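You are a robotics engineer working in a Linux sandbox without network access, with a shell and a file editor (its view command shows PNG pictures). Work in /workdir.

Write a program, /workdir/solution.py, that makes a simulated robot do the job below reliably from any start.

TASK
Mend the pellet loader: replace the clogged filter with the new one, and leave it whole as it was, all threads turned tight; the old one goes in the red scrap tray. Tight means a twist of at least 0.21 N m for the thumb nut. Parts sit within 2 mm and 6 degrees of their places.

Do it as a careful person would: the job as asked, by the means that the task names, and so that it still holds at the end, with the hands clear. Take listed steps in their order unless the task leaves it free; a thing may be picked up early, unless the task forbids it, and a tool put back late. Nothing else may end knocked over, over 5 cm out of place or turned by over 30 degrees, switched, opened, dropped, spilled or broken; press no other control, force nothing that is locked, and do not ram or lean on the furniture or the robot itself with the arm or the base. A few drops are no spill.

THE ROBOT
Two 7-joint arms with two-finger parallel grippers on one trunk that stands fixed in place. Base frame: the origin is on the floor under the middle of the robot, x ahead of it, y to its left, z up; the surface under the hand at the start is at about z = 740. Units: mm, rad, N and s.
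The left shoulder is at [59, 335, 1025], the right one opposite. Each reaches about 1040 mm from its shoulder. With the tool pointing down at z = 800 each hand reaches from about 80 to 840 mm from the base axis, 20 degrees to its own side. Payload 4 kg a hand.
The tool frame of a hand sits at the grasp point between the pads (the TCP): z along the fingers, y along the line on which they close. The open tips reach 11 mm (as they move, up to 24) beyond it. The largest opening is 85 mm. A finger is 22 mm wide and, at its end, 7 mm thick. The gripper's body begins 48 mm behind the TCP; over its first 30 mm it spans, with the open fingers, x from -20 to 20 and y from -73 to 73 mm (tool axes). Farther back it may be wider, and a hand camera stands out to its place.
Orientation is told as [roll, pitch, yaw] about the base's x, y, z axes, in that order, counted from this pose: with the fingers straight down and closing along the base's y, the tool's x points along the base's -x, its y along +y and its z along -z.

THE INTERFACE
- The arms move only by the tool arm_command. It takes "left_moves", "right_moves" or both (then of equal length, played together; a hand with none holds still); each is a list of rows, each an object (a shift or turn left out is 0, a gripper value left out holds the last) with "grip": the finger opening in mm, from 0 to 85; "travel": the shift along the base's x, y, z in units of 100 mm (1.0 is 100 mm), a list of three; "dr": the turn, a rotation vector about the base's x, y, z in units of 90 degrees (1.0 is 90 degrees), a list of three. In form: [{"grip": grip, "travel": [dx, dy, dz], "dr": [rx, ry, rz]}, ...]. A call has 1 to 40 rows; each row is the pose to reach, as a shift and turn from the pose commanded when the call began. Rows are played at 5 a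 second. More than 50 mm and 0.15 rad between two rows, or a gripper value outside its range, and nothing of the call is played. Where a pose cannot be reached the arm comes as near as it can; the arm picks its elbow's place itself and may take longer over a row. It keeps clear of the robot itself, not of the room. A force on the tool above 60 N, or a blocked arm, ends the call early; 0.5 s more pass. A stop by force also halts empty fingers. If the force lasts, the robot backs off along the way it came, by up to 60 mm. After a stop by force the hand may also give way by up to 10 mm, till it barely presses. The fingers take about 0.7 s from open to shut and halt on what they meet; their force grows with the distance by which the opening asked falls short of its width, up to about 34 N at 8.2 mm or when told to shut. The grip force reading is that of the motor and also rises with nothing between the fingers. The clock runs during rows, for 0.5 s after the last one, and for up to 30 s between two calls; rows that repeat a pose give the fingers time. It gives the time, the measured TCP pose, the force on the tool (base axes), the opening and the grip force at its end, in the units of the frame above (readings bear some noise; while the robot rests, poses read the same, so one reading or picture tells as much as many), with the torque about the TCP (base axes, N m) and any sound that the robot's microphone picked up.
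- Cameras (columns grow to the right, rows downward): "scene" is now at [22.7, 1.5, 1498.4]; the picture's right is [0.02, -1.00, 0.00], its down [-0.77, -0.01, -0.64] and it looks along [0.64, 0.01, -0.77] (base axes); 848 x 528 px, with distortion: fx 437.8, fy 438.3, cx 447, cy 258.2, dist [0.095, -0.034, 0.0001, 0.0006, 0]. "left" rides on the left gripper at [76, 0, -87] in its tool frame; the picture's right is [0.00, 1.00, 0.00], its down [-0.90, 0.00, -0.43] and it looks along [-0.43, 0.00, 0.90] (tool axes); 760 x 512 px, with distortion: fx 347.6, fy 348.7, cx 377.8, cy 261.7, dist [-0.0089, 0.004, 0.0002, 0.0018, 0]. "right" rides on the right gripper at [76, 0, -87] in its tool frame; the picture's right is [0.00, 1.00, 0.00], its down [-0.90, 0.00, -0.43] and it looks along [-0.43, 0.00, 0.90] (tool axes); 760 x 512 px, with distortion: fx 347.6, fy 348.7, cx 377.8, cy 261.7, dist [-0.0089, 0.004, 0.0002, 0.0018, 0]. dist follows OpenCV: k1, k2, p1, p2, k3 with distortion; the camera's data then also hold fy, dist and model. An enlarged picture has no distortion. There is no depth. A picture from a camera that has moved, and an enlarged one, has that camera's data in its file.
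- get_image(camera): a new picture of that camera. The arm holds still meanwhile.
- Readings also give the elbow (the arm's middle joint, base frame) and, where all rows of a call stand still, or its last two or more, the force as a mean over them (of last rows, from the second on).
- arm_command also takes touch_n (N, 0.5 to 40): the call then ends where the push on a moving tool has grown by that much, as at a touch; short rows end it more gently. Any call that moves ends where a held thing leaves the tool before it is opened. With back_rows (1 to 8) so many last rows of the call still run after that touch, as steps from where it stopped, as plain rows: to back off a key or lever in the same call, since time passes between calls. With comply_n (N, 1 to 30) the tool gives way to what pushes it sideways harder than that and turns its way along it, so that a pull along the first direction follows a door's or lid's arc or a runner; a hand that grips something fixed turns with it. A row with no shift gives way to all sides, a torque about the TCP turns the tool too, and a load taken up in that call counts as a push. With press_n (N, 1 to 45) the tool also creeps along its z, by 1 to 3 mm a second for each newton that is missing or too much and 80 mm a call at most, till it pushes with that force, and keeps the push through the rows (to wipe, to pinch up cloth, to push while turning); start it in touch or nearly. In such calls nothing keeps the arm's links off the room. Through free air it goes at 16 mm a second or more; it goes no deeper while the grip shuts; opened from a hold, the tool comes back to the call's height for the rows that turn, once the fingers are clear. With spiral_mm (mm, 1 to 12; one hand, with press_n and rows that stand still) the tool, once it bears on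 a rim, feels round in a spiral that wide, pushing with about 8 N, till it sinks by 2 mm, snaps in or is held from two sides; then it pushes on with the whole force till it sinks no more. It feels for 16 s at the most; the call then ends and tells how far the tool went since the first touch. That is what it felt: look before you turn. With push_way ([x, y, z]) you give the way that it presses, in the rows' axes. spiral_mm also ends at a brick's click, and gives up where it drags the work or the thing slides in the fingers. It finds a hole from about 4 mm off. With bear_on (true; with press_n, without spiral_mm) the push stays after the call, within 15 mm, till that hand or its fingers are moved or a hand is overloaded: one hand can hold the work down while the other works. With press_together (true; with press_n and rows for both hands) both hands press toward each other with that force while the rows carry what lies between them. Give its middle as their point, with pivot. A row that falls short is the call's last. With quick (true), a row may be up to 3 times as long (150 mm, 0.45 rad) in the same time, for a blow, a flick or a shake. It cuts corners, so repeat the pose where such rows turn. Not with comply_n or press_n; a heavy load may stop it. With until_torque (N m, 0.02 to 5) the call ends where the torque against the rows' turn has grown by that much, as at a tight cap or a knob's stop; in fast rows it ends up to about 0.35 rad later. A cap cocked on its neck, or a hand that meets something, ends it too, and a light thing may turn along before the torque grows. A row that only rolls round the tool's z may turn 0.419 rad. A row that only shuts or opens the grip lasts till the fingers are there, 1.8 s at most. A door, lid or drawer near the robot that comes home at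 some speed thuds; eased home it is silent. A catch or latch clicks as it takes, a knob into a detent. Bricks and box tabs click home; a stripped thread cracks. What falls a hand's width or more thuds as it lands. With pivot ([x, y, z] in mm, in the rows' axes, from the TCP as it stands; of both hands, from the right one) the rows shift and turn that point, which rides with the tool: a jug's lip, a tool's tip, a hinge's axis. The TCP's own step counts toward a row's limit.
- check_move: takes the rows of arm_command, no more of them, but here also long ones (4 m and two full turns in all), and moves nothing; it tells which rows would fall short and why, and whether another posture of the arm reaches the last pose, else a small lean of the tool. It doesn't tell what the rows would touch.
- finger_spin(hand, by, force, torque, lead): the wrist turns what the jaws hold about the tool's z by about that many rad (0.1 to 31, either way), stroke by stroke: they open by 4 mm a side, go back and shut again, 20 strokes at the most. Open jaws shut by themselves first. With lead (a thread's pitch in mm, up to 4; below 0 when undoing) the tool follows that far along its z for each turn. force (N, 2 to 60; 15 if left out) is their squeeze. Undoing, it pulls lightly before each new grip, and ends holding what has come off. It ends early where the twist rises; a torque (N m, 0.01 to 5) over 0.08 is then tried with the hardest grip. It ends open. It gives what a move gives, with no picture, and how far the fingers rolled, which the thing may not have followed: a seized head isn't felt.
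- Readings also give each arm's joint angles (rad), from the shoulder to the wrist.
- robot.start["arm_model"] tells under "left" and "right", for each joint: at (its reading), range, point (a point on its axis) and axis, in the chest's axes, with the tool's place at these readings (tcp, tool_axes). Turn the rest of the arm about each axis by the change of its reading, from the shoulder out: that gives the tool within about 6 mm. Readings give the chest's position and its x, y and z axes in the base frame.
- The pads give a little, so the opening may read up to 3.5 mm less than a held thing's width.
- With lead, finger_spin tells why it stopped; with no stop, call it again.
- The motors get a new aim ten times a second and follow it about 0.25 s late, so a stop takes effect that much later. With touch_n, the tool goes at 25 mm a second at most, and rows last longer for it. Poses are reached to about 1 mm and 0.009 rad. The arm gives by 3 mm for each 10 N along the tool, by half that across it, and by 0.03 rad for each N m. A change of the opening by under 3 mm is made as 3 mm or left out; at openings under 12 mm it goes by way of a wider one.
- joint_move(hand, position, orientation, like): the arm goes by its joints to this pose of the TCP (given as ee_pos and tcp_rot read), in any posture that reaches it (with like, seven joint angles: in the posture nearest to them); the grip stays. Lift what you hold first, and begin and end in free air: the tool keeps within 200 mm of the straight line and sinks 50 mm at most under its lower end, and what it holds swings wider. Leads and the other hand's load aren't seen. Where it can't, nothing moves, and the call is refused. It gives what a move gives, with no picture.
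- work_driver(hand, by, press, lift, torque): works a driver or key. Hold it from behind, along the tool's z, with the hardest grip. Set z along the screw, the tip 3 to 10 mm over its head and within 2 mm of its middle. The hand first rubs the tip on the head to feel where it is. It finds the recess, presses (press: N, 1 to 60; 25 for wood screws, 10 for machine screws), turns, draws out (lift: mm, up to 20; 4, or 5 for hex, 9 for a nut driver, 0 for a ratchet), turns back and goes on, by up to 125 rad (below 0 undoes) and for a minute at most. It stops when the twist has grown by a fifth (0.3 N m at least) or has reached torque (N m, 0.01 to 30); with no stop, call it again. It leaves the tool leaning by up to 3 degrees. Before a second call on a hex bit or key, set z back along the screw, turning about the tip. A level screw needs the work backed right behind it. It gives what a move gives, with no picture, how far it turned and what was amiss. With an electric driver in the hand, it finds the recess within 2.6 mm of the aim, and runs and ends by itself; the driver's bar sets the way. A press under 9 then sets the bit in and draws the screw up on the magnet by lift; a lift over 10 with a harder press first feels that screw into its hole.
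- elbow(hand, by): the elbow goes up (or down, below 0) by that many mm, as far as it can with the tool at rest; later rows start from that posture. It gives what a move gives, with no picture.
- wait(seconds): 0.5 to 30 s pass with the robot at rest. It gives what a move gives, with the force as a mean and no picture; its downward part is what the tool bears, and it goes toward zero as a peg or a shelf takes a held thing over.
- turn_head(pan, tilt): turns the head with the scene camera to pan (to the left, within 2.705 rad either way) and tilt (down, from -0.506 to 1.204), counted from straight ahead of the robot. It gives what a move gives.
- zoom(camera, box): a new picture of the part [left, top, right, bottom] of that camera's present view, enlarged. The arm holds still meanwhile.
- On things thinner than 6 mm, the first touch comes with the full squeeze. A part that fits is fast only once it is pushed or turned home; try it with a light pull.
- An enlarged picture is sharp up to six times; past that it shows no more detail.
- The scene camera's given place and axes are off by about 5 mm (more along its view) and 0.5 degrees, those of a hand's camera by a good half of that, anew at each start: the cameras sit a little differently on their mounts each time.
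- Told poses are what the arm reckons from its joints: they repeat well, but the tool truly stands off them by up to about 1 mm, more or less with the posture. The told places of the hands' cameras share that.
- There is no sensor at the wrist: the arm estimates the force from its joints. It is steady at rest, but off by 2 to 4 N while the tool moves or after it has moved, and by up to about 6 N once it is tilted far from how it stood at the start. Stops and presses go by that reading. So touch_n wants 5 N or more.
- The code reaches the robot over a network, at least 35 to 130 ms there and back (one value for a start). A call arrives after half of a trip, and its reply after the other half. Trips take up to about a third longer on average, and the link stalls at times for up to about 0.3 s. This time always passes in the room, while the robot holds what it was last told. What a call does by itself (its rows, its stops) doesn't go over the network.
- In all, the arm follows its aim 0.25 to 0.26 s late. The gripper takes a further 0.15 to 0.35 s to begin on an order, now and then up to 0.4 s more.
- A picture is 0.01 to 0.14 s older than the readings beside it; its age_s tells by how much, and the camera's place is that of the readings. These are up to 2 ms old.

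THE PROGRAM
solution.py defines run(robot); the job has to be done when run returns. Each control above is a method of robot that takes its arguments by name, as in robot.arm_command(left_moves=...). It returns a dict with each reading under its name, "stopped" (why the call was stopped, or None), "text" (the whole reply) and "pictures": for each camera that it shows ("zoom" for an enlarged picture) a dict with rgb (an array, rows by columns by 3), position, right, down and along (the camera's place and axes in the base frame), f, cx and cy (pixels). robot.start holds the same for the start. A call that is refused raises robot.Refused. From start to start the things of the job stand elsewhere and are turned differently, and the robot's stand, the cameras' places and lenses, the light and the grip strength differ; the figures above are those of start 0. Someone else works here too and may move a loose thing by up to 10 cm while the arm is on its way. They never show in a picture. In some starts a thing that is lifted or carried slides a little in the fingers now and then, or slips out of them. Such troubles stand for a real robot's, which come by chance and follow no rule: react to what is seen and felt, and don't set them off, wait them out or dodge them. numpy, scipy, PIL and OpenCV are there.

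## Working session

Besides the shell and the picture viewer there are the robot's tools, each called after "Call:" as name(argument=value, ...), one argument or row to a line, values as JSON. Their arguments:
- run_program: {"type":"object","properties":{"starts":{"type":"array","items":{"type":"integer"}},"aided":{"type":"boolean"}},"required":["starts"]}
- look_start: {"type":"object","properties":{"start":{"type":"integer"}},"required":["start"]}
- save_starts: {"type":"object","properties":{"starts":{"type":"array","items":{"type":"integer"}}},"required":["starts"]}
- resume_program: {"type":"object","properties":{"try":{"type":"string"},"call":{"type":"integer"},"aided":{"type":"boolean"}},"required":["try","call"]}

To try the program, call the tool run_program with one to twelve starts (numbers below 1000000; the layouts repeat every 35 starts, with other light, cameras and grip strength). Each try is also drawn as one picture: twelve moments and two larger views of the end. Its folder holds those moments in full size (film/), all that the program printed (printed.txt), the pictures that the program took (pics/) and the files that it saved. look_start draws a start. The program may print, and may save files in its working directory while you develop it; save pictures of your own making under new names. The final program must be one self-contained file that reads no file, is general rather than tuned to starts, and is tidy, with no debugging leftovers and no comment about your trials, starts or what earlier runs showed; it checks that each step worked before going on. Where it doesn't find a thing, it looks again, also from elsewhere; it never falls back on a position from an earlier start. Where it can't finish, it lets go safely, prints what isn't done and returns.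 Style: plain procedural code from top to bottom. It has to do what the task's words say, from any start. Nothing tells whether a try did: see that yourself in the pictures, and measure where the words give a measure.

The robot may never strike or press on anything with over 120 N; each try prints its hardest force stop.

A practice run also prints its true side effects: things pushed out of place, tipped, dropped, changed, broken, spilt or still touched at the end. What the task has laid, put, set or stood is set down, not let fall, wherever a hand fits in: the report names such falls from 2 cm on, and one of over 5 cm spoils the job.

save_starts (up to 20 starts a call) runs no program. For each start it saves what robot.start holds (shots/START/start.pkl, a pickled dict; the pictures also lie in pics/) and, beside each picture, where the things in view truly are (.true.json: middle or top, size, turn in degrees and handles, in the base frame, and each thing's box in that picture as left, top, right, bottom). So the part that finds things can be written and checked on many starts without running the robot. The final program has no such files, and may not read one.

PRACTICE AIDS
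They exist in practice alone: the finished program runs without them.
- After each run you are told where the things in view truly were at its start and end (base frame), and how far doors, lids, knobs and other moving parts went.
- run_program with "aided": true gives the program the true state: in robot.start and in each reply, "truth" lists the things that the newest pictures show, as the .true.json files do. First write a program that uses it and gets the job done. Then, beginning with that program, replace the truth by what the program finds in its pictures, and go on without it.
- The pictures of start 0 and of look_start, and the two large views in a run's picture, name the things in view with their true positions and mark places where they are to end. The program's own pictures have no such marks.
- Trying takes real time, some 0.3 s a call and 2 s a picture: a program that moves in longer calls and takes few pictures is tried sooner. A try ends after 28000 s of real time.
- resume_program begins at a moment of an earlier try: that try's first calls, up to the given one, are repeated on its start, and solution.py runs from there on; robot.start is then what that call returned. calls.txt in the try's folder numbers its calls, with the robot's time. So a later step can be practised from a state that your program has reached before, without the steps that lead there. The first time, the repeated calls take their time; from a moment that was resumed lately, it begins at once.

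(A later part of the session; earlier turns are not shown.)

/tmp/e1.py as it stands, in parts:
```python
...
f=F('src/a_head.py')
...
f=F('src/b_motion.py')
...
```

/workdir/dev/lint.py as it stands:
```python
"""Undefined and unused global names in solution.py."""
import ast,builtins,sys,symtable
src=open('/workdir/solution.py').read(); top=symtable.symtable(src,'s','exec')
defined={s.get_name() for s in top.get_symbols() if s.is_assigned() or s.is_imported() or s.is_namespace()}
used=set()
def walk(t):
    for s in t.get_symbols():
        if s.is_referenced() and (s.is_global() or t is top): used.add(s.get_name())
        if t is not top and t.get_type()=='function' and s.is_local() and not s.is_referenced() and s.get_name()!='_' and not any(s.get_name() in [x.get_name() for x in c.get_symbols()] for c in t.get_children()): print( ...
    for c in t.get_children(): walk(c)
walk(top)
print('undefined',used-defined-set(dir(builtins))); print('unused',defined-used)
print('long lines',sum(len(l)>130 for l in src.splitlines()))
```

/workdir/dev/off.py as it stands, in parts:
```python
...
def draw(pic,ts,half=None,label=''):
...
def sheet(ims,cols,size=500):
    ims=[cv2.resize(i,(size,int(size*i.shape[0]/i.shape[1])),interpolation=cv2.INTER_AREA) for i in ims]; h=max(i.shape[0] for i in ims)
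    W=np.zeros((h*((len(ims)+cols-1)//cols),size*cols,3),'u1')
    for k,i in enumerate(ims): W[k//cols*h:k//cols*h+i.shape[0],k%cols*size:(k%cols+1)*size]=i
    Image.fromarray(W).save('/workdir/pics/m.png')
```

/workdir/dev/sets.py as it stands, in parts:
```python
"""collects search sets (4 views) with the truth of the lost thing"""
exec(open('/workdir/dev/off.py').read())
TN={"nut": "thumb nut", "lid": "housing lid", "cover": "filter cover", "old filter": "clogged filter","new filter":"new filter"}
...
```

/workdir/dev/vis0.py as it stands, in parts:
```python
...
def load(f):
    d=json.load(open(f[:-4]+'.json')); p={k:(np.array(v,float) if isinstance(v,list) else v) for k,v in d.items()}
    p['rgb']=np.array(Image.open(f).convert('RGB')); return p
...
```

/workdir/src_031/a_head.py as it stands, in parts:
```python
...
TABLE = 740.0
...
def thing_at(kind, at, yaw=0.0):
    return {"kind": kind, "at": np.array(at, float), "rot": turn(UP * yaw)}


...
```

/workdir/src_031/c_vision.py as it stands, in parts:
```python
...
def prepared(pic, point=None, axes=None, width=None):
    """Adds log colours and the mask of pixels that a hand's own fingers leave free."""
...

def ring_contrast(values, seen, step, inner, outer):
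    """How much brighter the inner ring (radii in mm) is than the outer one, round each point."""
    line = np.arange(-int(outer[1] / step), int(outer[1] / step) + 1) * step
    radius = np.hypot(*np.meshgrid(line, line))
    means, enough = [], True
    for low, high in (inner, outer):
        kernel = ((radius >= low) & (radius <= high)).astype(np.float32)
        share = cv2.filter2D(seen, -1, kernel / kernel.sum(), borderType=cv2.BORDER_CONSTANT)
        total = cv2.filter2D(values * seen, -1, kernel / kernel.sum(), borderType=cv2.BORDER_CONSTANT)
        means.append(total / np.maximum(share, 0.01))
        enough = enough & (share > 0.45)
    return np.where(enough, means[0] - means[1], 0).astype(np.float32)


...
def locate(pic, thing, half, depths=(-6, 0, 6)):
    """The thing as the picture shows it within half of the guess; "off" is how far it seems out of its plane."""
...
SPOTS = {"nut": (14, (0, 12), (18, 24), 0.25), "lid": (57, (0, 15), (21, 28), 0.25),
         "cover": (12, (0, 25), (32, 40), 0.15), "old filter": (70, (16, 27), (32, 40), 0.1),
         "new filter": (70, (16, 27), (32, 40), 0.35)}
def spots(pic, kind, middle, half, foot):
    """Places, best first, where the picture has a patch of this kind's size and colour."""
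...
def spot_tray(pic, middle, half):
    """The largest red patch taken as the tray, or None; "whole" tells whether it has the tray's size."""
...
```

```bash
cd /workdir && sed -n 340,640p src/e_task.py; cat dev/build.py; cat dev/drops.py
```

```text
def on_stud(name):
    """Whether a nut is on its stud; if it has just been found there, notes how far over its seat it stands."""
    lost, nut = things[name].get("lost"), whereabouts(name)
    over = nut["at"] - homes[name]["at"]
    there = upright(nut) and np.hypot(*over[:2]) < 5 and -4 < over[2] < 13
    if there and lost:
        nut["risen"] = np.clip(over[2], 0, THREAD)
    return there


def nut_stance(name):
    """How the hand works a nut: its heading, its tilt, and the two headings between which it can turn."""
    stud = homes[name]["at"]
    out = outward("left", stud)
    for tilt, sweep in ((0, 2.4), (0.15, 0.85), (0.25, 0.85), (0.35, 0.85)):
        if in_reach("left", np.array([stud[0], stud[1], STUD_TOP + 18, out + sweep, tilt])):
            break
    radial = stud - things["housing"]["at"]
    return out + np.clip(wrap(np.arctan2(radial[1], radial[0]) - out, np.pi), -sweep, sweep), tilt, out - sweep, out + sweep


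def swing(heading, rise=0.0):
    """Turns the left hand about the upright axis of the nut; rise lifts or presses it meanwhile."""
    arm = world["left"]
    start, tilted = arm["state"], abs(arm["state"][4]) > 0.01
    states = line(raised(start, rise / 2), start + [0, 0, rise, heading - start[3], 0], spin=0.25 if tilted else 0.4)
    if arm["held"]:
        for state in states:
            state[:3] += (tool_axes(start) - tool_axes(state)) @ arm["held"]["at"]
    play("left", [raised(start, rise / 2)] + states, quick=tilted)


def regrip(name, risen, heading):
    """Opens, turns to this heading and shuts on the nut, which stands that far over its seat."""
    state = pinch_state(homes[name], world["left"]["state"][3], nut_stance(name)[1])
    if reading("left", "grip_width") < 34:
        set_grip("left", 39)
    move("left", raised(state, risen), grip=39)
    swing(heading)
    set_grip("left", 0)
    if abs(reading("left", "grip_width") - PARTS["nut"]["width"]) > 4:
        things[name] = dict(things[name], lost=True)
        raise Setback(f"the {name} is not on its stud")


def roll(name, risen, rounds):
    """Spins a loose nut by circling the open pads round its rim; rounds above zero undo it."""
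    heading, tilt = nut_stance(name)[:2]
    set_grip("left", 39)
    move("left", raised(pinch_state(homes[name], world["left"]["state"][3], tilt), risen))
    swing(heading)
    set_grip("left", 35)
    state, axes = world["left"]["state"], turn(UP * heading)
    corners = [state + [*(axes @ [x, -y * np.sign(rounds), 0]), 0, 0] for x, y in ((10, 9.5), (-10, 9.5), (-10, -9.5), (10, -9.5))]
    play("left", corners * abs(rounds) + [state, state])


def nut_rise(name, expected):
    """How far over its seat the camera sees the nut between the open fingers, or None."""
    pic, heading = look("left"), world["left"]["state"][3]
    axes = turn(UP * heading)
    guess = rough_fit(pic, dict(homes[name], at=homes[name]["at"] + expected * UP), 5, axes[:, 1:] * [0.4, 1])
    seen = fit([pic], guess, (0.3, 1, 3, 0, 0, 0.2), axes)
    log("rise", name, expected, seen["at"] - homes[name]["at"], seen["match"])  #D
    return seen["at"][2] - homes[name]["at"][2] if seen["match"] > SEEN else None


def unscrew(name):
    """Undoes a nut and ends holding it just over its stud."""
    heading, tilt, low, high = nut_stance(name)
    risen = things[name].get("risen")
    if risen is None:
        if not hover_and_see("left", name, usual_grip(things[name], heading, tilt)):
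            raise Setback(f"the {name} is not on its stud")
        homes[name] = thing_at("nut", things[name]["at"])
        move("left", pinch_state(homes[name], heading, tilt), 15)
        regrip(name, 0, (low + high) / 2 - 0.85)
        things[name]["risen"] = 0
        swing((low + high) / 2 + 0.85)
        log("loose", reading("left", "ft_torque"))  #D
        risen = 0.3
        for _ in range(3):
            rounds = int((THREAD - 0.4 - risen) / 0.48)
            if rounds > 0:
                roll(name, risen, rounds)
                risen = np.clip(nut_rise(name, risen + 0.4 * rounds) or risen + 0.48 * rounds, 0, THREAD)
    else:
        travel("left", raised(pinch_state(homes[name], heading, tilt), HOVER), 39)
    for _ in range(int(1.3 * THREAD / RISE_PER_RAD / (high - low)) + 2):
        things[name]["risen"] = risen
        regrip(name, risen, low)
        before = measured("left")[2]
        swing(high, 5)
        risen = min(risen + RISE_PER_RAD * (high - low), THREAD)
        log("stroke", risen, measured("left")[2] - before, reading("left", "contact_force"), reading("left", "grip_width"))  #D
        if measured("left")[2] > before + 3.2:
            foot = homes[name]["at"] + UP * (THREAD - RISE_PER_RAD * (high - low) / 2 + measured("left")[2] - before)
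            hold("left", name, thing_at("nut", foot))
            move("left", raised(world["left"]["state"], 5))
            if measured("left")[2] > before + 7:
                return
            world["left"]["held"] = None
    raise Setback(f"the {name} does not come off")


def start_thread(name, state):
    """Turns the nut that has sunk onto its stud, and tells by a light pull whether the thread has taken."""
    low = nut_stance(name)[2]
    swing(max(low, state[3] - 3))
    before, pressed = measured("left")[2], world["left"]["state"]
    move("left", raised(pressed, before + 4.5 - pressed[2]))
    log("pull", name, held_pose("left")["at"] - homes[name]["at"], measured("left")[2] - before, reading("left", "contact_force"))  #D
    if measured("left")[2] < before + 2.5:
        return True
    move("left", raised(world["left"]["state"], 6))
    swing(state[3])
    return False


def twist(name):
    """The torque on the left hand about the nut's axis."""
    lever = (reading("left", "ee_pos") - homes[name]["at"]) / 1000
    return (reading("left", "ft_torque") + np.cross(lever, reading("left", "contact_force")))[2]


def tighten(name):
    """Turns a seated nut in small steps till it resists well beyond tight; tells whether it did."""
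    _, _, low, high = nut_stance(name)
    start = (low + high) / 2 + 0.75
    set_grip("left", 39)
    move("left", pinch_state(homes[name], world["left"]["state"][3], world["left"]["state"][4]))
    swing(start + 0.1)
    swing(start)
    idle, twists = twist(name), []
    set_grip("left", 0)
    for step in range(1, 27):
        play("left", [pinch_state(homes[name], start - 0.06 * step, world["left"]["state"][4])])
        twists.append(twist(name))
        if step > 2 and np.mean(twists[-3:]) - max(idle, 0.05) > 2 * TIGHT:
            break
    set_grip("left", 39)
    log("tighten", name, idle, np.array(twists), twist(name))  #D
    look("left")  #D
    return np.sort(twists)[-2] - max(idle, twist(name), 0) > TIGHT + 0.05


# ---------------------------------------------------------------- the job

def remove(name):
    """Takes a part off the loader and parks it."""
    if name in NUTS and on_stud(name):
        unscrew(name)
    else:
        fetch("left", name)
    park("left")
    if not upright(whereabouts(name)) or things[name]["at"][2] > TABLE + 5:
        raise Setback(f"the {name} does not stand on the table")


def see_tray(pic):
    """Brings the tray's place up to date from a picture; tells whether its rim is clearly seen."""
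    patch = spot_tray(pic, things["tray"]["at"], 260)
    guesses = [things["tray"], patch] if patch else [things["tray"]]
    found = [fit([pic], rough_fit(pic, guess, 25), (9, 9, 4, 0, 0, 0.1), reaches=(6, 4, 3, 2)) for guess in guesses]
    seen = max(found, key=lambda t: t["match"])
    log("tray", seen["at"], yaw_of(seen["rot"]), seen["match"])  #D
    if seen["match"] > SEEN:
        things["tray"] = thing_at("tray", [*seen["at"][:2], TABLE], yaw_of(seen["rot"]))
    elif patch:
        things["tray"] = patch if patch["whole"] else dict(things["tray"], at=patch["at"])
    return seen["match"] > SEEN


def scrap(name):
    """Sets the clogged filter down in the scrap tray."""
    fetch("right", name, thing_at(name, [*things["tray"]["at"][:2], TRAY_FLOOR]))
    for attempt in range(6):
        foot = np.array([*things["tray"]["at"][:2], TRAY_FLOOR])
        travel("right", carrying_state("right", foot + 42 * UP, outward("right", foot)))
        pic = look("right")
        check_hold("right", pic)
        load = held_pose("right")
        if see_tray(masked(pic, load["at"] + RIMS[name][:, :3] @ load["rot"].T)) and apart(things["tray"]["at"], foot) < 8:
            set_down("right", carrying_state("right", foot, outward("right", foot)))
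            break
        if attempt == 2:
            see_tray(overview())
    if world["right"]["held"] or not scrapped(name):
        raise Setback(f"the {name} is not in the tray")


def scrapped(name):
    """Looks whether the clogged filter is in the tray."""
    pic = view("right", things["tray"]["at"])
    see_tray(pic)
    things[name] = sight(name, pic, 125) or dict(things[name], lost=True)
    return in_tray(patch_of(whereabouts(name)), 20) and lowest(things[name]) < TRAY_FLOOR + 4


def check_scrap(name):
    if not scrapped(name):
        scrap(name)


def install(name):
    """Puts the new filter, the cover or the lid into its place."""
    fetch("left", name, homes[name], TILTS[:5])
    pose, state = held_pose("left"), world["left"]["state"]
    wanted = state[3] + wrap(yaw_of(homes[name]["rot"] @ pose["rot"].T)) if name != "new filter" else outward("left", homes[name]["at"])
    lower_into_place(name, wanted)
    let_go("left")
    things[name] = dict(homes[name])
    seen = fit([look("left")], things[name], (3, 3, 5, 0.03, 0.03, 0.1))
    log("installed", name, seen["at"] - homes[name]["at"], seen["rot"][:2, 2], seen["match"])  #D
    if seen["match"] < SEEN or np.linalg.norm(seen["at"] - homes[name]["at"]) > 5:
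        things[name]["lost"] = True
        raise Setback(f"the {name} does not sit right")


def fasten(name):
    """Puts a nut on its stud, runs it down and turns it tight."""
    heading, tilt, low, high = nut_stance(name)
    if not on_stud(name):
        fetch("left", name, None, (tilt,))
    elif things[name]["risen"] > THREAD - 1:
        unscrew(name)
    if world["left"]["held"]:
        lower_into_place(name, max(heading, low + 1), lambda state: start_thread(name, state))
        move("left", raised(world["left"]["state"], measured("left")[2] - world["left"]["state"][2]))
        put_away("left")
        things[name] = dict(homes[name], risen=THREAD - 0.3)
        for _ in range(1 if high - low > 3 else 2):
            regrip(name, things[name]["risen"], min(high, low + 3.2))
            swing(low, -2)
    else:
        travel("left", raised(pinch_state(homes[name], heading, tilt), HOVER), 39)
    for rounds in (20, 8, 8, 8):
        roll(name, 1, -rounds)
        risen = nut_rise(name, 0)
        things[name]["risen"] = 0
        if (risen is None or risen < 1.5) and tighten(name):
            move("left", raised(world["left"]["state"], HOVER))
            return
    raise Setback(f"the {name} does not get tight")


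def empty_hands():
    """Sets down what a hand still holds, or opens it, and draws it up."""
    for hand in SHOULDER:
        arm = world[hand]
        if arm["held"]:
            park(hand)
        elif arm["state"][2] < TABLE + 180:
            set_grip(hand, max(reading(hand, "grip_width"), 39))
            move(hand, raised(arm["state"], HOVER))


def persist(step, *args):
    """Does a step, trying again after each setback."""
    for attempt in range(6):
        try:
            checkpoint(step, args, attempt)  #D
            if attempt:
                empty_hands()
            return step(*args)
        except Setback as setback:
            print(f"{' '.join([step.__name__, *args])}: {setback}")
    raise Setback("giving up")


def run(robot):
    things.clear()
    homes.clear()
    world.update(robot=robot, reply=robot.start, blocked=[], tried=[], side=np.inf)
    for hand in SHOULDER:
        world[hand] = dict(held=None, fix=np.zeros(6))
        take_measured(hand)
    steps = [(unfold, "left"), (unfold, "right"), (find_spares,), (find_loader,), (calibrate,)]
    steps += [(remove, name) for name in NUTS + ["lid", "cover"]] + [(scrap, "old filter")]
    steps += [(install, name) for name in ("new filter", "cover", "lid")] + [(fasten, name) for name in NUTS]
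    steps += [(check_scrap, "old filter")]
    steps = begin(robot, steps)  #D
    try:
        while steps:
            persist(*steps[0])
            steps.pop(0)
        print("The new filter is in, the loader is closed and tight, and the clogged filter is in the tray.")
    except (Setback, robot.Refused) as trouble:
        print(f"Not done ({trouble}):", ", ".join(" ".join([step.__name__, *args]) for step, *args in steps))
    try:
        persist(empty_hands)
        for hand in SHOULDER:
            persist(use, hand)
    except (Setback, robot.Refused) as trouble:
        print("The hands could not be drawn clear:", trouble)
    finish()  #D
"""build.py [final] | [resume=TRY:STEP[:ATTEMPT]] [stop=STEP] [extra=file]"""
import sys,pickle,base64,glob
src=''.join(open(f).read() for f in sorted(glob.glob('/workdir/src/*.py')))
opt=dict(a.split('=') for a in sys.argv[1:] if '=' in a)
def loadall(f):
    out=[]
    with open(f,'rb') as h:
        while True:
            try: out.append(pickle.load(h))
            except EOFError: return out
if 'final' in sys.argv:
    src=''.join(l for l in src.splitlines(True) if not l.rstrip().endswith('#D'))
else:
    cfg=''
    if 'stop' in opt: cfg+='DBG["stop"]=%r\n'%(tuple(opt['stop'].split(',')),)
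    if 'resume' in opt:
        t,step,*k=opt['resume'].split(':')
        st=[s for s in loadall(f'/workdir/runs/{t}/checkpoints.pkl') if s['step']==tuple(step.split(','))][int(k[0]) if k else 0]
        cfg+='DBG["resume"]=%r\n'%base64.b64encode(pickle.dumps(st)).decode(); print('resume',t,'call',st['calls'])
    src+=open('/workdir/dev/debug.py').read().replace('#CONFIG',cfg)
    if 'extra' in opt: src+=open(opt['extra']).read()
compile(src,'solution.py','exec'); open('/workdir/solution.py','w').write(src); print(len(src.splitlines()),'lines')

import random
DBG["most"] = 12; DBG["tries"] = 4; DBG["again"] = 1; DBG["hazard"] = 1 / 40
_play = play
def play(hand, states, grip=None, quick=False):
    held = world[hand]["held"]
    if held and len(states) > 3 and DBG.get("carry") and DBG.get("dropped", {}).get(held["name"], 0) < DBG.get("again", 2):
        for k, st in enumerate(states):
            foot = st[:3] + tool_axes(st) @ held["at"]
            if k > 1 and foot[2] > TABLE + 20 and random.random() < DBG.get("hazard", 1 / 35):
                DBG.setdefault("dropped", {})[held["name"]] = DBG.get("dropped", {}).get(held["name"], 0) + 1
                arm = world[hand]; real = world["robot"].arm_command
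                def fake(**kw):
                    rows = kw[hand + "_moves"]; rows[k]["grip"] = min(float(held["width"]) + 9.0, 85.0)
                    return real(**kw)
                world["robot"].arm_command = fake
                _play(hand, states[:k + 2], grip, quick)
                del world["robot"].arm_command
                log("DROP", held["name"], foot, "r", apart(foot, things["housing"]["at"]))
                try:
                    _play(hand, [arm["state"]] * 2)
                    if reading(hand, "grip_width") > 0: _play(hand, [raised(arm["state"], 30)] * 2)
                finally:
                    name = put_away(hand); things[name] = dict(thing_at(held["kind"], foot), lost=True)
                    r = world["robot"].get_image(camera=hand); r2 = world["robot"].get_image(camera="scene")
                    tn = {"nut": "thumb nut", "lid": "housing lid", "cover": "filter cover", "old filter": "clogged filter"}.get(held["kind"], held["kind"])
                    keep(hand, r["pictures"][hand]); keep("scene", r2["pictures"]["scene"])
                    c = [t for t in r["truth"] + r2["truth"] if t["name"] == tn and "centre" in t]
                    t = min(c, key=lambda t: apart(t["centre"], foot)) if c else None
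                    log("LANDED", name, t and (t["centre"], t["foot_top_z"], "tilt", t["tilt"], "moved", round(apart(t["centre"], foot))))
                raise Setback("dropped")
    return _play(hand, states, grip, quick)
_travel = travel
def travel(hand, goal, grip=None):
    DBG["carry"] = True
    try: return _travel(hand, goal, grip)
    finally: DBG["carry"] = False
```

```bash
cd /workdir && python3 dev/build.py final && python3 dev/lint.py; grep -n "#D\|log(\|keep(\|checkpoint\|DBG\|truth" solution.py; python3 -c "
import importlib.util
s=importlib.util.spec_from_file_location('s','solution.py');m=importlib.util.module_from_spec(s);s.loader.exec_module(m);print('ok',m.run)"; cat dev/summ.py
```

```text
1567 lines
unused local circle_of distance
unused local circle_of size
unused local rim z
unused local rim face
unused local rim crease
unused local outline side
unused local fit_edges scene
unused local fit_edges local
unused local genexpr .0
unused local lambda change
unused local genexpr .0
unused local spins period
unused local genexpr .0
unused local locate half
unused local patches middle
unused local patches half
unused local patches colour
unused local patches z
unused local edge_maps blur
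unused local edge_maps pixels
unused local genexpr .0
unused local genexpr .0
unused local genexpr .0
unused local notice without
unused local search loader
unused local genexpr .0
unused local scene x
unused local genexpr .0
unused local costs_at pose
unused local costs_at tilt
unused local genexpr .0
unused local genexpr .0
unused local genexpr .0
unused local lambda state
unused local roll axes
unused local genexpr .0
undefined set()
unused {'run'}
long lines 4
439:    pic = dict(pic, log=np.log(smooth + 8), free=np.pad(np.ones_like(smooth[2:-2, 2:-2, 0]), 2))
ok <function run at 0x7f5405f40220>
import sys,glob,re,numpy as np
num=lambda s:[float(x) for x in re.findall(r'-?\d+\.?\d*',s.replace('float64',''))]
M={}
for d in sorted(glob.glob(f'/workdir/runs/{sys.argv[1]}*')):
    print('==',d.split('/')[-1]); prev=''; T=[]; yaw=None
    for l in open(d+'/log.txt'):
        l=l.rstrip().replace('np.float64',''); w=l.split(); k=w[2]; show=False
        if k=='truth':
            m=re.search(r"'thumb nut', \[[^\]]*\], [\d.]+, (-?[\d.]+)",l); y=float(m.group(1)) if m else None
            if prev.split()[2]=='tighten' and y is not None and yaw is not None: T[-1]+=' %d°'%((yaw-y)%360)
            yaw=y
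        if k=='STEP' and w[-1]!='0': show=True
        if k in('TEXT','NOTICE','DROP','LANDED','SEARCH','RIGHTING') or k=='settle' and '-s' in sys.argv: show=True
        kind=w[3] if len(w)>3 else ''
        if k in('seen','between','installed','rise','tray','calibrated') and 'old' not in w[-1]:
            m=float(w[-1]); M.setdefault((k,kind if k not in('tray','calibrated') else ''),[]).append(m); show|=m<.5
        if k=='hold':
            v=num(l[l.index('['):]); M.setdefault((k,kind),[]).append(max(v[6:8])); show|=np.linalg.norm(v[:3])>3 or max(v[6:8])<.5
            if show and 'truth' in prev: print('     ',prev[prev.index('truth'):prev.index('hand')][:170])
        if k=='try': show=any(num(l[l.index('['):l.index(']')]))
        if k=='tighten': v=num(l[l.index('nut')+5:]); T.append('%.2f/%.2f n%d'%(sorted(v[1:-1])[-1]-max(v[0],v[-1],0),sorted(v[1:-1])[-2]-max(v[0],v[-1],0),len(v)-2))
        if k=='set': v=num(l[l.index('['):]); show=min(abs(v[3]-740),abs(v[3]-744))>2 or v[4]>4
        if show: print(l[:210])
        prev=l
    print('   tight',' | '.join(T))
print({' '.join(k):'%.2f-%.2f'%(min(v),np.median(v)) for k,v in M.items()})
```

Call:
run_program(
  starts=[200,201,202,203,204,205,206,207,208,209,210,211],
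)

```text
start 200: the program ran to its end; ended at 630 s after 380 calls; force stops 0; side effects: none; picture: runs/032_start200/film.png
truly, at the start (base frame, mm): new filter middle [543.0, 204.0, 776.0], turned -73.0 degrees; housing lid middle [673.0, 200.0, 851.0], turned -90.0 degrees; thumb nut middle [740.0, 200.0, 834.0], turned -90.0 degrees; thumb nut middle [620.0, 270.0, 834.0], turned -90.0 degrees; thumb nut middle [620.0, 131.0, 834.0], turned -90.0 degrees; red scrap tray top [623.0, -48.0, 744.0], turned -19.0 degrees; scrap tray middle [623.0, -48.0, 757.0], turned -19.0 degrees
truly, at the end (base frame, mm): housing lid middle [673.0, 200.0, 851.0], turned -90.0 degrees; thumb nut middle [740.0, 200.0, 834.0], turned -103.0 degrees; thumb nut middle [620.0, 270.0, 834.0], turned -138.0 degrees; thumb nut middle [620.0, 131.0, 834.0], turned -128.0 degrees; clogged filter middle [624.0, -47.0, 780.0], turned -105.0 degrees; red scrap tray top [623.0, -48.0, 744.0], turned -19.0 degrees
The new filter is in, the loader is closed and tight, and the clogged filter is in the tray.

start 201: the program ran to its end; ended at 634 s after 373 calls; force stops 0; side effects: none; picture: runs/032_start201/film.png
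truly, at the start (base frame, mm): new filter middle [458.0, -93.0, 776.0], turned 57.0 degrees; housing lid middle [673.0, 100.0, 851.0], turned -90.0 degrees; thumb nut middle [740.0, 100.0, 834.0], turned -90.0 degrees; thumb nut middle [620.0, 169.0, 834.0], turned -90.0 degrees; thumb nut middle [620.0, 31.0, 834.0], turned -90.0 degrees; red scrap tray top [700.0, -230.0, 744.0], turned -90.0 degrees
truly, at the end (base frame, mm): housing lid middle [674.0, 100.0, 851.0], turned -90.0 degrees; thumb nut middle [740.0, 100.0, 834.0], turned -139.0 degrees; thumb nut middle [620.0, 169.0, 834.0], turned -166.0 degrees; thumb nut middle [620.0, 31.0, 834.0], turned 87.0 degrees; clogged filter middle [701.0, -230.0, 780.0], turned -117.0 degrees; red scrap tray top [700.0, -230.0, 744.0], turned -90.0 degrees
The new filter is in, the loader is closed and tight, and the clogged filter is in the tray.

start 202: the program ran to its end; ended at 650 s after 415 calls; force stops 0; side effects: none; picture: runs/032_start202/film.png
truly, at the start (base frame, mm): new filter middle [538.0, -168.0, 776.0], turned -172.0 degrees; housing lid middle [673.0, 100.0, 851.0], turned -90.0 degrees; thumb nut middle [740.0, 100.0, 834.0], turned -90.0 degrees; thumb nut middle [620.0, 170.0, 834.0], turned -90.0 degrees; thumb nut middle [620.0, 31.0, 834.0], turned -90.0 degrees; red scrap tray top [700.0, -230.0, 744.0], turned -90.0 degrees
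truly, at the end (base frame, mm): housing lid middle [673.0, 100.0, 851.0], turned -90.0 degrees; thumb nut middle [740.0, 100.0, 834.0], turned -62.0 degrees; thumb nut middle [620.0, 170.0, 834.0], turned 160.0 degrees; thumb nut middle [620.0, 31.0, 834.0], turned -127.0 degrees; clogged filter middle [701.0, -230.0, 780.0], turned -117.0 degrees; red scrap tray top [700.0, -230.0, 744.0], turned -90.0 degrees
The new filter is in, the loader is closed and tight, and the clogged filter is in the tray.

start 203: the program ran to its end; ended at 956 s after 493 calls; force stops 0; side effects: none; picture: runs/032_start203/film.png
truly, at the start (base frame, mm): new filter middle [565.0, 51.0, 776.0], turned 130.0 degrees; housing lid middle [723.0, 100.0, 851.0], turned -90.0 degrees; thumb nut middle [790.0, 100.0, 834.0], turned -90.0 degrees; thumb nut middle [670.0, 169.0, 834.0], turned -90.0 degrees; thumb nut middle [670.0, 31.0, 834.0], turned -90.0 degrees; red scrap tray top [750.0, -230.0, 744.0], turned -90.0 degrees
truly, at the end (base frame, mm): housing lid middle [723.0, 100.0, 851.0], turned -90.0 degrees; thumb nut middle [790.0, 100.0, 834.0], turned -80.0 degrees; thumb nut middle [581.0, 210.0, 749.0], turned -12.0 degrees; thumb nut middle [611.0, -51.0, 749.0], turned 29.0 degrees; clogged filter middle [748.0, -231.0, 780.0], turned -125.0 degrees; red scrap tray top [750.0, -230.0, 744.0], turned -90.0 degrees
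install cover: the cover slipped out of the fingers
fasten nut 1: the nut 1 does not get tight
fasten nut 1: the nut 1 does not get tight
fasten nut 1: the nut 1 does not get tight
fasten nut 1: the nut 1 does not get tight
fasten nut 1: the nut 1 does not get tight
fasten nut 1: the nut 1 does not get tight
Not done (giving up): fasten nut 1, fasten nut 2, fasten nut 3, check_scrap old filter

start 204: the program ran to its end; ended at 654 s after 386 calls; force stops 0; side effects: none; picture: runs/032_start204/film.png
truly, at the start (base frame, mm): new filter middle [513.0, 27.0, 776.0], turned 106.0 degrees; housing lid middle [673.0, 0.0, 851.0], turned -90.0 degrees; thumb nut middle [740.0, 0.0, 834.0], turned -90.0 degrees; thumb nut middle [620.0, 70.0, 834.0], turned -90.0 degrees; thumb nut middle [620.0, -69.0, 834.0], turned -90.0 degrees; red scrap tray top [643.0, -193.0, 744.0], turned 140.0 degrees; scrap tray middle [643.0, -193.0, 757.0], turned 140.0 degrees
truly, at the end (base frame, mm): housing lid middle [673.0, 0.0, 851.0], turned -90.0 degrees; thumb nut middle [740.0, 0.0, 834.0], turned -82.0 degrees; thumb nut middle [620.0, 70.0, 834.0], turned -109.0 degrees; thumb nut middle [620.0, -69.0, 834.0], turned 98.0 degrees; clogged filter middle [644.0, -192.0, 780.0], turned -106.0 degrees; red scrap tray top [643.0, -193.0, 744.0], turned 140.0 degrees; scrap tray middle [643.0, -193.0, 757.0], turned 140.0 degrees
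The new filter is in, the loader is closed and tight, and the clogged filter is in the tray.

start 205: the program ran to its end; ended at 630 s after 409 calls; force stops 0; side effects: none; picture: runs/032_start205/film.png
truly, at the start (base frame, mm): new filter middle [822.0, 138.0, 776.0], turned 108.0 degrees; housing lid middle [673.0, 150.0, 851.0], turned -90.0 degrees; thumb nut middle [740.0, 150.0, 834.0], turned -90.0 degrees; thumb nut middle [620.0, 219.0, 834.0], turned -90.0 degrees; thumb nut middle [620.0, 81.0, 834.0], turned -90.0 degrees; red scrap tray top [700.0, -180.0, 744.0], turned -90.0 degrees
truly, at the end (base frame, mm): housing lid middle [673.0, 150.0, 851.0], turned -90.0 degrees; thumb nut middle [740.0, 150.0, 834.0], turned -133.0 degrees; thumb nut middle [620.0, 219.0, 834.0], turned -166.0 degrees; thumb nut middle [620.0, 81.0, 834.0], turned -15.0 degrees; clogged filter middle [700.0, -180.0, 780.0], turned -108.0 degrees; red scrap tray top [700.0, -180.0, 744.0], turned -90.0 degrees
The new filter is in, the loader is closed and tight, and the clogged filter is in the tray.

start 206: the program ran to its end; ended at 51 s after 50 calls; force stops 0; side effects: none; picture: runs/032_start206/film.png
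truly, at the start (base frame, mm): new filter middle [556.0, -79.0, 776.0], turned 56.0 degrees; housing lid middle [723.0, 150.0, 851.0], turned -90.0 degrees; thumb nut middle [790.0, 150.0, 834.0], turned -90.0 degrees; thumb nut middle [670.0, 220.0, 834.0], turned -90.0 degrees; thumb nut middle [670.0, 81.0, 834.0], turned -90.0 degrees; red scrap tray top [750.0, -180.0, 744.0], turned -90.0 degrees
truly, at the end (base frame, mm): new filter middle [556.0, -79.0, 776.0], turned 56.0 degrees; housing lid middle [723.0, 150.0, 851.0], turned -90.0 degrees; thumb nut middle [790.0, 150.0, 834.0], turned -90.0 degrees; thumb nut middle [670.0, 220.0, 834.0], turned -90.0 degrees; thumb nut middle [670.0, 81.0, 834.0], turned -90.0 degrees; red scrap tray top [750.0, -180.0, 744.0], turned -90.0 degrees
find_spares: the scrap tray or the new filter is nowhere to be seen
find_spares: the scrap tray or the new filter is nowhere to be seen
find_spares: the scrap tray or the new filter is nowhere to be seen
find_spares: the scrap tray or the new filter is nowhere to be seen
find_spares: the scrap tray or the new filter is nowhere to be seen
find_spares: the scrap tray or the new filter is nowhere to be seen
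Not done (giving up): find_spares, find_loader, calibrate, remove nut 1, remove nut 2, remove nut 3, remove lid, remove cover, scrap old filter, install new filter, install cover, install lid, fasten nut 1, fasten nut 2, fasten nut 3, check_scrap old filter

start 207: the program ran to its end; ended at 695 s after 386 calls; force stops 0; side effects: none; picture: runs/032_start207/film.png
truly, at the start (base frame, mm): new filter middle [732.0, 97.0, 776.0], turned -85.0 degrees; housing lid middle [673.0, 0.0, 851.0], turned -90.0 degrees; thumb nut middle [740.0, 0.0, 834.0], turned -90.0 degrees; thumb nut middle [620.0, 69.0, 834.0], turned -90.0 degrees; thumb nut middle [620.0, -69.0, 834.0], turned -90.0 degrees; red scrap tray top [531.0, -134.0, 744.0], turned -174.0 degrees; scrap tray middle [531.0, -134.0, 757.0], turned -174.0 degrees
truly, at the end (base frame, mm): housing lid middle [674.0, 0.0, 851.0], turned -90.0 degrees; thumb nut middle [740.0, 0.0, 834.0], turned -136.0 degrees; thumb nut middle [620.0, 69.0, 834.0], turned -15.0 degrees; thumb nut middle [620.0, -69.0, 834.0], turned 129.0 degrees; clogged filter middle [532.0, -135.0, 780.0], turned -96.0 degrees; red scrap tray top [531.0, -134.0, 744.0], turned -174.0 degrees; scrap tray middle [531.0, -134.0, 757.0], turned -174.0 degrees
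remove lid: the lid slipped out of the fingers
The new filter is in, the loader is closed and tight, and the clogged filter is in the tray.

start 208: the program ran to its end; ended at 1633 s after 800 calls; force stops 0; side effects: none; picture: runs/032_start208/film.png
truly, at the start (base frame, mm): new filter middle [549.0, 128.0, 776.0], turned -52.0 degrees; housing lid middle [673.0, 0.0, 851.0], turned -90.0 degrees; thumb nut middle [740.0, 0.0, 834.0], turned -90.0 degrees; thumb nut middle [620.0, 69.0, 834.0], turned -90.0 degrees; thumb nut middle [620.0, -69.0, 834.0], turned -90.0 degrees; red scrap tray top [700.0, -330.0, 744.0], turned -90.0 degrees
truly, at the end (base frame, mm): housing lid middle [673.0, 0.0, 851.0], turned -90.0 degrees; thumb nut middle [740.0, 0.0, 834.0], turned 123.0 degrees; thumb nut middle [620.0, 69.0, 834.0], turned -111.0 degrees; thumb nut middle [620.0, -69.0, 834.0], turned -179.0 degrees; clogged filter middle [698.0, -329.0, 780.0], turned -119.0 degrees; red scrap tray top [700.0, -330.0, 744.0], turned -90.0 degrees; scrap tray middle [700.0, -330.0, 757.0], turned -90.0 degrees
remove nut 1: the nut 1 is not on its stud
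remove nut 1: the nut 1 could not be gripped
remove nut 1: the nut 1 could not be gripped
The new filter is in, the loader is closed and tight, and the clogged filter is in the tray.

start 209: the program ran to its end; ended at 728 s after 424 calls; force stops 0; side effects: none; picture: runs/032_start209/film.png
truly, at the start (base frame, mm): new filter middle [572.0, 129.0, 776.0], turned 105.0 degrees; housing lid middle [723.0, 150.0, 851.0], turned -90.0 degrees; thumb nut middle [790.0, 150.0, 834.0], turned -90.0 degrees; thumb nut middle [670.0, 219.0, 834.0], turned -90.0 degrees; thumb nut middle [670.0, 81.0, 834.0], turned -90.0 degrees; red scrap tray top [657.0, -73.0, 744.0], turned 35.0 degrees
truly, at the end (base frame, mm): housing lid middle [723.0, 150.0, 851.0], turned -90.0 degrees; thumb nut middle [790.0, 150.0, 834.0], turned -148.0 degrees; thumb nut middle [670.0, 219.0, 834.0], turned 152.0 degrees; thumb nut middle [670.0, 81.0, 834.0], turned 106.0 degrees; clogged filter middle [658.0, -72.0, 780.0], turned -120.0 degrees; red scrap tray top [657.0, -73.0, 744.0], turned 35.0 degrees
remove lid: the lid slipped out of the fingers
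The new filter is in, the loader is closed and tight, and the clogged filter is in the tray.

start 210: the program ran to its end; ended at 717 s after 442 calls; force stops 0; side effects: none; picture: runs/032_start210/film.png
truly, at the start (base frame, mm): new filter middle [484.0, 52.0, 776.0], turned 12.0 degrees; housing lid middle [673.0, 150.0, 851.0], turned -90.0 degrees; thumb nut middle [740.0, 150.0, 834.0], turned -90.0 degrees; thumb nut middle [620.0, 219.0, 834.0], turned -90.0 degrees; thumb nut middle [620.0, 81.0, 834.0], turned -90.0 degrees; red scrap tray top [700.0, -180.0, 744.0], turned -90.0 degrees
truly, at the end (base frame, mm): housing lid middle [673.0, 150.0, 851.0], turned -90.0 degrees; thumb nut middle [740.0, 150.0, 834.0], turned -70.0 degrees; thumb nut middle [620.0, 219.0, 834.0], turned -137.0 degrees; thumb nut middle [620.0, 81.0, 834.0], turned -58.0 degrees; clogged filter middle [699.0, -175.0, 780.0], turned -107.0 degrees; red scrap tray top [700.0, -180.0, 744.0], turned -90.0 degrees
The new filter is in, the loader is closed and tight, and the clogged filter is in the tray.

start 211: the program ran to its end; ended at 812 s after 493 calls; force stops 0; side effects: none; picture: runs/032_start211/film.png
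truly, at the start (base frame, mm): new filter middle [510.0, 71.0, 776.0], turned -97.0 degrees; housing lid middle [723.0, 150.0, 851.0], turned -90.0 degrees; thumb nut middle [790.0, 150.0, 834.0], turned -90.0 degrees; thumb nut middle [670.0, 219.0, 834.0], turned -90.0 degrees; thumb nut middle [670.0, 81.0, 834.0], turned -90.0 degrees; red scrap tray top [750.0, -180.0, 744.0], turned -90.0 degrees
truly, at the end (base frame, mm): housing lid middle [723.0, 150.0, 851.0], turned -90.0 degrees; thumb nut middle [790.0, 150.0, 834.0], turned -126.0 degrees; thumb nut middle [670.0, 219.0, 834.0], turned 130.0 degrees; thumb nut middle [670.0, 81.0, 834.0], turned -138.0 degrees; clogged filter middle [751.0, -180.0, 780.0], turned -131.0 degrees; red scrap tray top [750.0, -180.0, 744.0], turned -90.0 degrees
remove nut 3: the nut 3 slipped out of the fingers
fasten nut 3: the nut 3 slipped out of the fingers
The new filter is in, the loader is closed and tight, and the clogged filter is in the tray.
```

```bash
cd /workdir; ls runs/032_start206 runs/032_start206/pics | head -50; ls runs/032_start203/pics | wc -l; head -30 runs/032_start206/calls.txt; cat dev/off.py; cat dev/mont.py
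```

```text
runs/032_start206:
calls.txt
film
film.png
pics
printed.txt
solution.py

runs/032_start206/pics:
000_left.json
000_left.png
000_right.json
000_right.png
000_scene.json
000_scene.png
006_scene.json
006_scene.png
008_scene.json
008_scene.png
010_scene.json
010_scene.png
012_scene.json
012_scene.png
014_scene.json
014_scene.png
016_scene.json
016_scene.png
018_scene.json
018_scene.png
020_scene.json
020_scene.png
022_scene.json
022_scene.png
024_scene.json
024_scene.png
026_scene.json
026_scene.png
028_scene.json
028_scene.png
030_scene.json
030_scene.png
032_scene.json
032_scene.png
034_scene.json
034_scene.png
036_scene.json
036_scene.png
038_scene.json
038_scene.png
040_scene.json
190
1 8.0 s joint_move
2 15.1 s joint_move
3 16.2 s turn_head
4 16.2 s get_image
5 17.7 s turn_head
6 17.7 s get_image
7 19.4 s turn_head
8 19.4 s get_image
9 20.9 s turn_head
10 20.9 s get_image
11 22.2 s turn_head
12 22.3 s get_image
13 23.7 s turn_head
14 23.8 s get_image
15 25.4 s turn_head
16 25.5 s get_image
17 26.9 s turn_head
18 27.0 s get_image
19 28.3 s turn_head
20 28.4 s get_image
21 29.8 s turn_head
22 29.9 s get_image
23 31.5 s turn_head
24 31.6 s get_image
25 33.0 s turn_head
26 33.0 s get_image
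27 34.4 s turn_head
28 34.4 s get_image
29 35.9 s turn_head
30 35.9 s get_image
import glob,pickle,sys,time,copy
from PIL import Image
exec(''.join(open(f).read() for f in sorted(glob.glob('/workdir/src/*.py'))))
np.set_printoptions(precision=2,suppress=True,linewidth=200)
VERB=[False]
def log(*a):
    if VERB[0]: print(*a)
def loadall(f):
    out=[]
    with open(f,'rb') as h:
        while True:
            try: out.append(pickle.load(h))
            except EOFError: return out
def shots(run):
    S=loadall(f'/workdir/runs/{run}/shots.pkl'); F=[f for f in glob.glob(f'/workdir/runs/{run}/pics/*.png')]
    F=sorted(F,key=lambda f:int(f.split('/')[-1].split('_')[0]))[-len(S):]
    for s,f in zip(S,F): s['file']=f; s['run']=run
    return S
def raw(s):
    rgb=np.array(Image.open(s['file']).convert('RGB')); assert int(rgb.astype(np.int64).sum())==s['sum'],s['file']
    return dict(s['pic'],rgb=rgb)
def pic_of(s,fix=None):
    things.clear(); things.update(copy.deepcopy(s['things'])); homes.clear(); homes.update(s['homes'])
    if s['camera']=='scene': return prepared(raw(s))
    return prepared(corrected(raw(s),s['fix'] if fix is None else fix),*s['pose'],s['width'])
def draw(pic,ts,half=None,label=''):
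    im=(255*(pic['rgb']/255.)**.6).astype('u1'); im=cv2.resize(im,None,fx=2,fy=2,interpolation=cv2.INTER_CUBIC)
    cs,_=cv2.findContours(cv2.resize((pic['free']<.5).astype('u1'),None,fx=2,fy=2),cv2.RETR_LIST,cv2.CHAIN_APPROX_SIMPLE); cv2.drawContours(im,cs,-1,(255,255,0),1)
    for t in ts:
        for u in outline(pic,t)[1]: cv2.circle(im,tuple(np.round(u*2+.5).astype(int)),1,(255,0,0) if t['kind']!='cover' else (0,0,255),-1)
    if half:
        u=(project(pic,ts[0]['at']+UP*PARTS[ts[0]['kind']]['height']/2)*2).astype(int); x=np.clip(u[0]-half,0,im.shape[1]-2*half); y=np.clip(u[1]-half,0,im.shape[0]-2*half); im=im[y:y+2*half,x:x+2*half]
    im=np.ascontiguousarray(im); cv2.putText(im,label,(3,int(im.shape[1]/22)),0,im.shape[1]/600,(255,0,255),1+im.shape[1]//700)
    return im
def sheet(ims,cols,size=500):
    ims=[cv2.resize(i,(size,int(size*i.shape[0]/i.shape[1])),interpolation=cv2.INTER_AREA) for i in ims]; h=max(i.shape[0] for i in ims)
    W=np.zeros((h*((len(ims)+cols-1)//cols),size*cols,3),'u1')
    for k,i in enumerate(ims): W[k//cols*h:k//cols*h+i.shape[0],k%cols*size:(k%cols+1)*size]=i
    Image.fromarray(W).save('/workdir/pics/m.png')
import sys
from PIL import Image, ImageDraw
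def mont(fs,out='/workdir/pics/m.png',cols=3,w=560):
    h=int(w*0.66); rows=(len(fs)+cols-1)//cols
    W=Image.new('RGB',(w*min(cols,len(fs)),h*rows))
    for i,f in enumerate(fs):
        im=Image.open(f).convert('RGB'); im.thumbnail((w,h)); ImageDraw.Draw(im).text((3,3),f.split('/')[-1],fill=(255,255,0)); W.paste(im,((i%cols)*w,(i//cols)*h))
    W.save(out)
if __name__=='__main__':
    mont(sys.argv[3:],cols=int(sys.argv[1]),w=int(sys.argv[2]))
```

View /workdir/runs/032_start206/film.png

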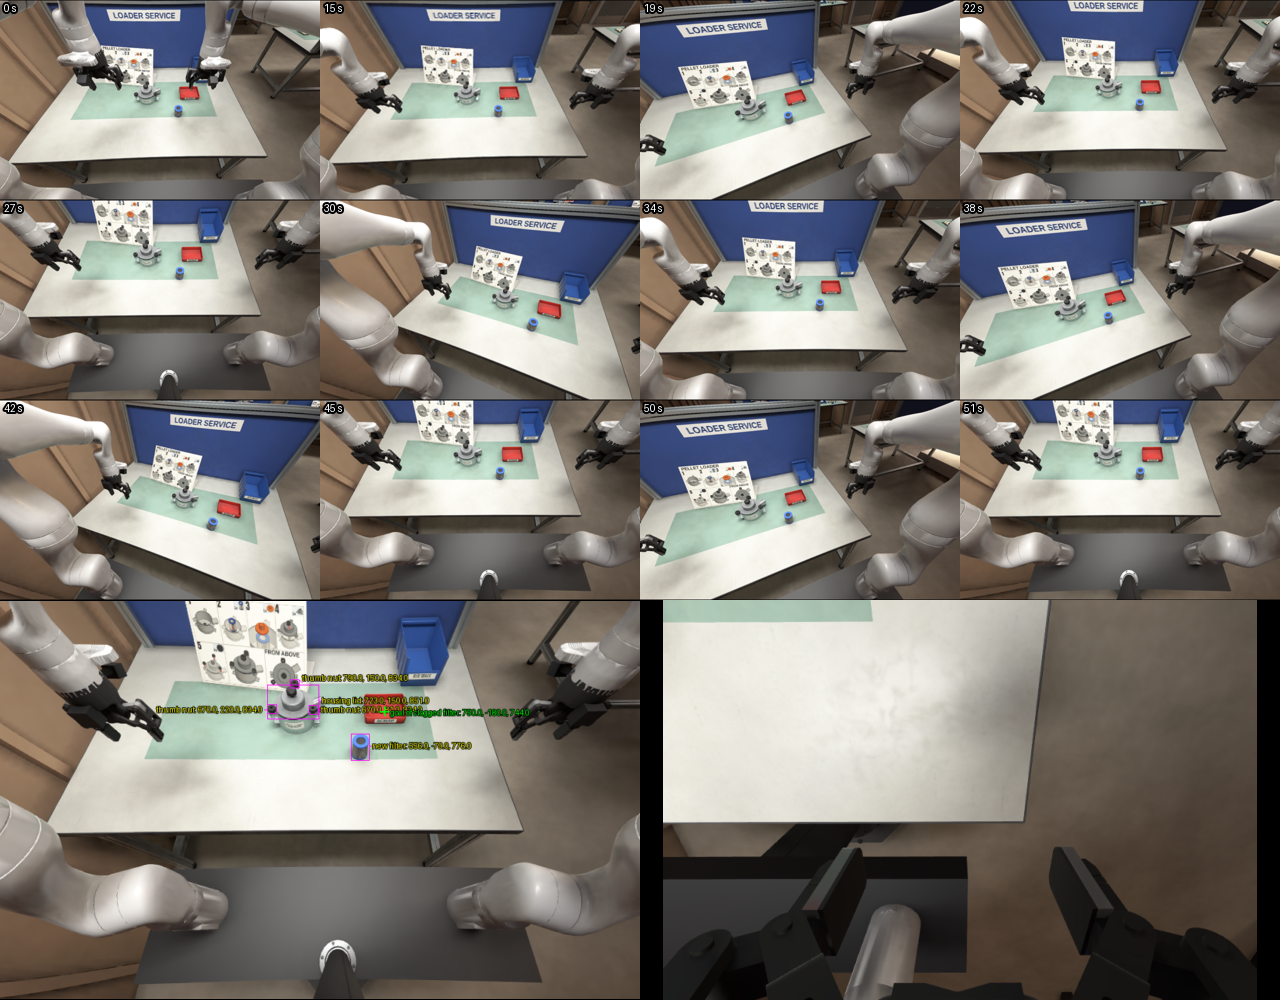

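```bash
cd /workdir && cat runs/032_start206/pics/006_scene.json; cat > dev/t30.py <<'E'
exec(open('/workdir/dev/off.py').read())
import json
def from_json(f):
    j=json.load(open(f.replace('.png','.json'))); j={k:(np.array(v) if isinstance(v,list) else v) for k,v in j.items()}
    return dict(j,rgb=np.array(Image.open(f).convert('RGB')))
if __name__=='__main__':
  for n in (6,8,10,12):
    pic=prepared(from_json(f'/workdir/runs/032_start206/pics/{n:03d}_scene.png'))
    middle=np.array([620.0,0,TABLE]); tray=spot_tray(pic,middle,560)
    print(n,tray and (tray['at'],tray['whole']))
    sp=spots(pic,'new filter',middle,480,TABLE)
    print([(s['at'],round(float(s['contrast']),2),round(locate(pic,s,10,[0])['match'],2)) for s in sp])
E
python3 dev/t30.py
```

```text
{"position": [22.8, 0.2, 1498.5], "right": [0.0016, -1.0, 0.0], "down": [-0.7712, -0.0012, -0.6366], "along": [0.6366, 0.001, -0.7712], "f": 339.5, "cx": 447.0, "cy": 258.2, "fy": 339.9, "dist": [0.095, -0.034, 0.0001, 0.0006, 0], "model": "radial", "age_s": 0.034}6 (array([ 753.75, -178.75,  740.  ]), True)
[]
8 (array([ 753.75, -177.5 ,  740.  ]), True)
[]
10 (array([ 751.25, -178.75,  740.  ]), True)
[]
12 (array([ 752.5 , -176.25,  740.  ]), True)
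[]
```

```bash
cd /workdir && cat > dev/t31.py <<'E'
__name__='x'
exec(open('/workdir/dev/t30.py').read())
SPOTS['new filter']=(70,(16,27),(32,40),0.05)
ims=[]
for n in (6,8,10,12):
    pic=prepared(from_json(f'/workdir/runs/032_start206/pics/{n:03d}_scene.png'))
    middle=np.array([620.0,0,TABLE])
    sp=spots(pic,'new filter',middle,480,TABLE)
    print([(s['at'][:2].tolist(),round(float(s['contrast']),2),round(float(locate(pic,s,10,[0])['match']),2)) for s in sp])
    ims.append(draw(pic,[locate(pic,thing_at('new filter',[556,-79,740]),10,[0])],60))
sheet(ims,4,360)
E
python3 dev/t31.py; ls shots | wc -l; ls shots/0; ls dev
```

```text
[([552.5, -75.0], 0.32, 0.73), ([905.0, -372.5], 0.23, 0.18), ([835.0, -260.0], 0.2, 0.13), ([902.5, -285.0], 0.19, 0.25), ([1052.5, 97.5], 0.17, 0.22), ([792.5, -157.5], 0.15, 0.12), ([702.5, -262.5], 0.15, 0.08), ([792.5, -190.0], 0.14, 0.11), ([820.0, -332.5], 0.14, 0.09), ([820.0, -305.0], 0.13, 0.08), ([745.0, -70.0], 0.11, 0.07), ([627.5, -147.5], 0.11, 0.12)]
[([552.5, -75.0], 0.33, 0.74), ([905.0, -372.5], 0.23, 0.16), ([837.5, -257.5], 0.21, 0.13), ([905.0, -287.5], 0.2, 0.25), ([1055.0, 95.0], 0.18, 0.24), ([735.0, -260.0], 0.16, 0.11), ([697.5, -262.5], 0.16, 0.07), ([795.0, -190.0], 0.15, 0.12), ([792.5, -140.0], 0.15, 0.11), ([825.0, -330.0], 0.14, 0.07), ([822.5, -295.0], 0.13, 0.14), ([627.5, -145.0], 0.11, 0.12)]
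[([552.5, -77.5], 0.32, 0.73), ([902.5, -372.5], 0.22, 0.17), ([902.5, -285.0], 0.2, 0.26), ([835.0, -265.0], 0.19, 0.18), ([1052.5, 100.0], 0.18, 0.22), ([792.5, -157.5], 0.14, 0.12), ([792.5, -197.5], 0.14, 0.13), ([732.5, -265.0], 0.14, 0.07), ([900.0, -322.5], 0.14, 0.16), ([820.0, -335.0], 0.13, 0.1), ([1087.5, 105.0], 0.12, 0.03), ([817.5, -297.5], 0.12, 0.12)]
[([552.5, -75.0], 0.33, 0.73), ([902.5, -370.0], 0.23, 0.17), ([830.0, -260.0], 0.21, 0.14), ([900.0, -285.0], 0.2, 0.25), ([1047.5, 100.0], 0.18, 0.22), ([820.0, -330.0], 0.16, 0.03), ([715.0, -260.0], 0.15, 0.06), ([790.0, -147.5], 0.15, 0.13), ([790.0, -192.5], 0.15, 0.13), ([822.5, -302.5], 0.14, -0.02), ([1082.5, 102.5], 0.12, 0.09), ([742.5, -67.5], 0.12, 0.06)]
35
pics
start.pkl
bench.pkl
bench.py
bench2.pkl
bench2.py
bench3.py
bench4.py
bench_make.py
bench_src_021.pkl
build.py
debug.py
drops.py
e1.py
e2.py
e3.py
e4.py
e5.py
ed.py
lg.py
lib0.py
lib1.py
lint.py
mont.py
off.py
sets.py
summ.py
t1.py
t10.py
t11.py
t12.py
t13.py
t14.py
t15.py
t16.py
t17.py
t18.py
t19.py
t2.py
t20.py
t21.py
t22.py
t23.py
t24.py
t3.py
t30.py
t31.py
t4.py
t5.py
t6.py
t7.py
t8.py
t9.py
vis0.py
```

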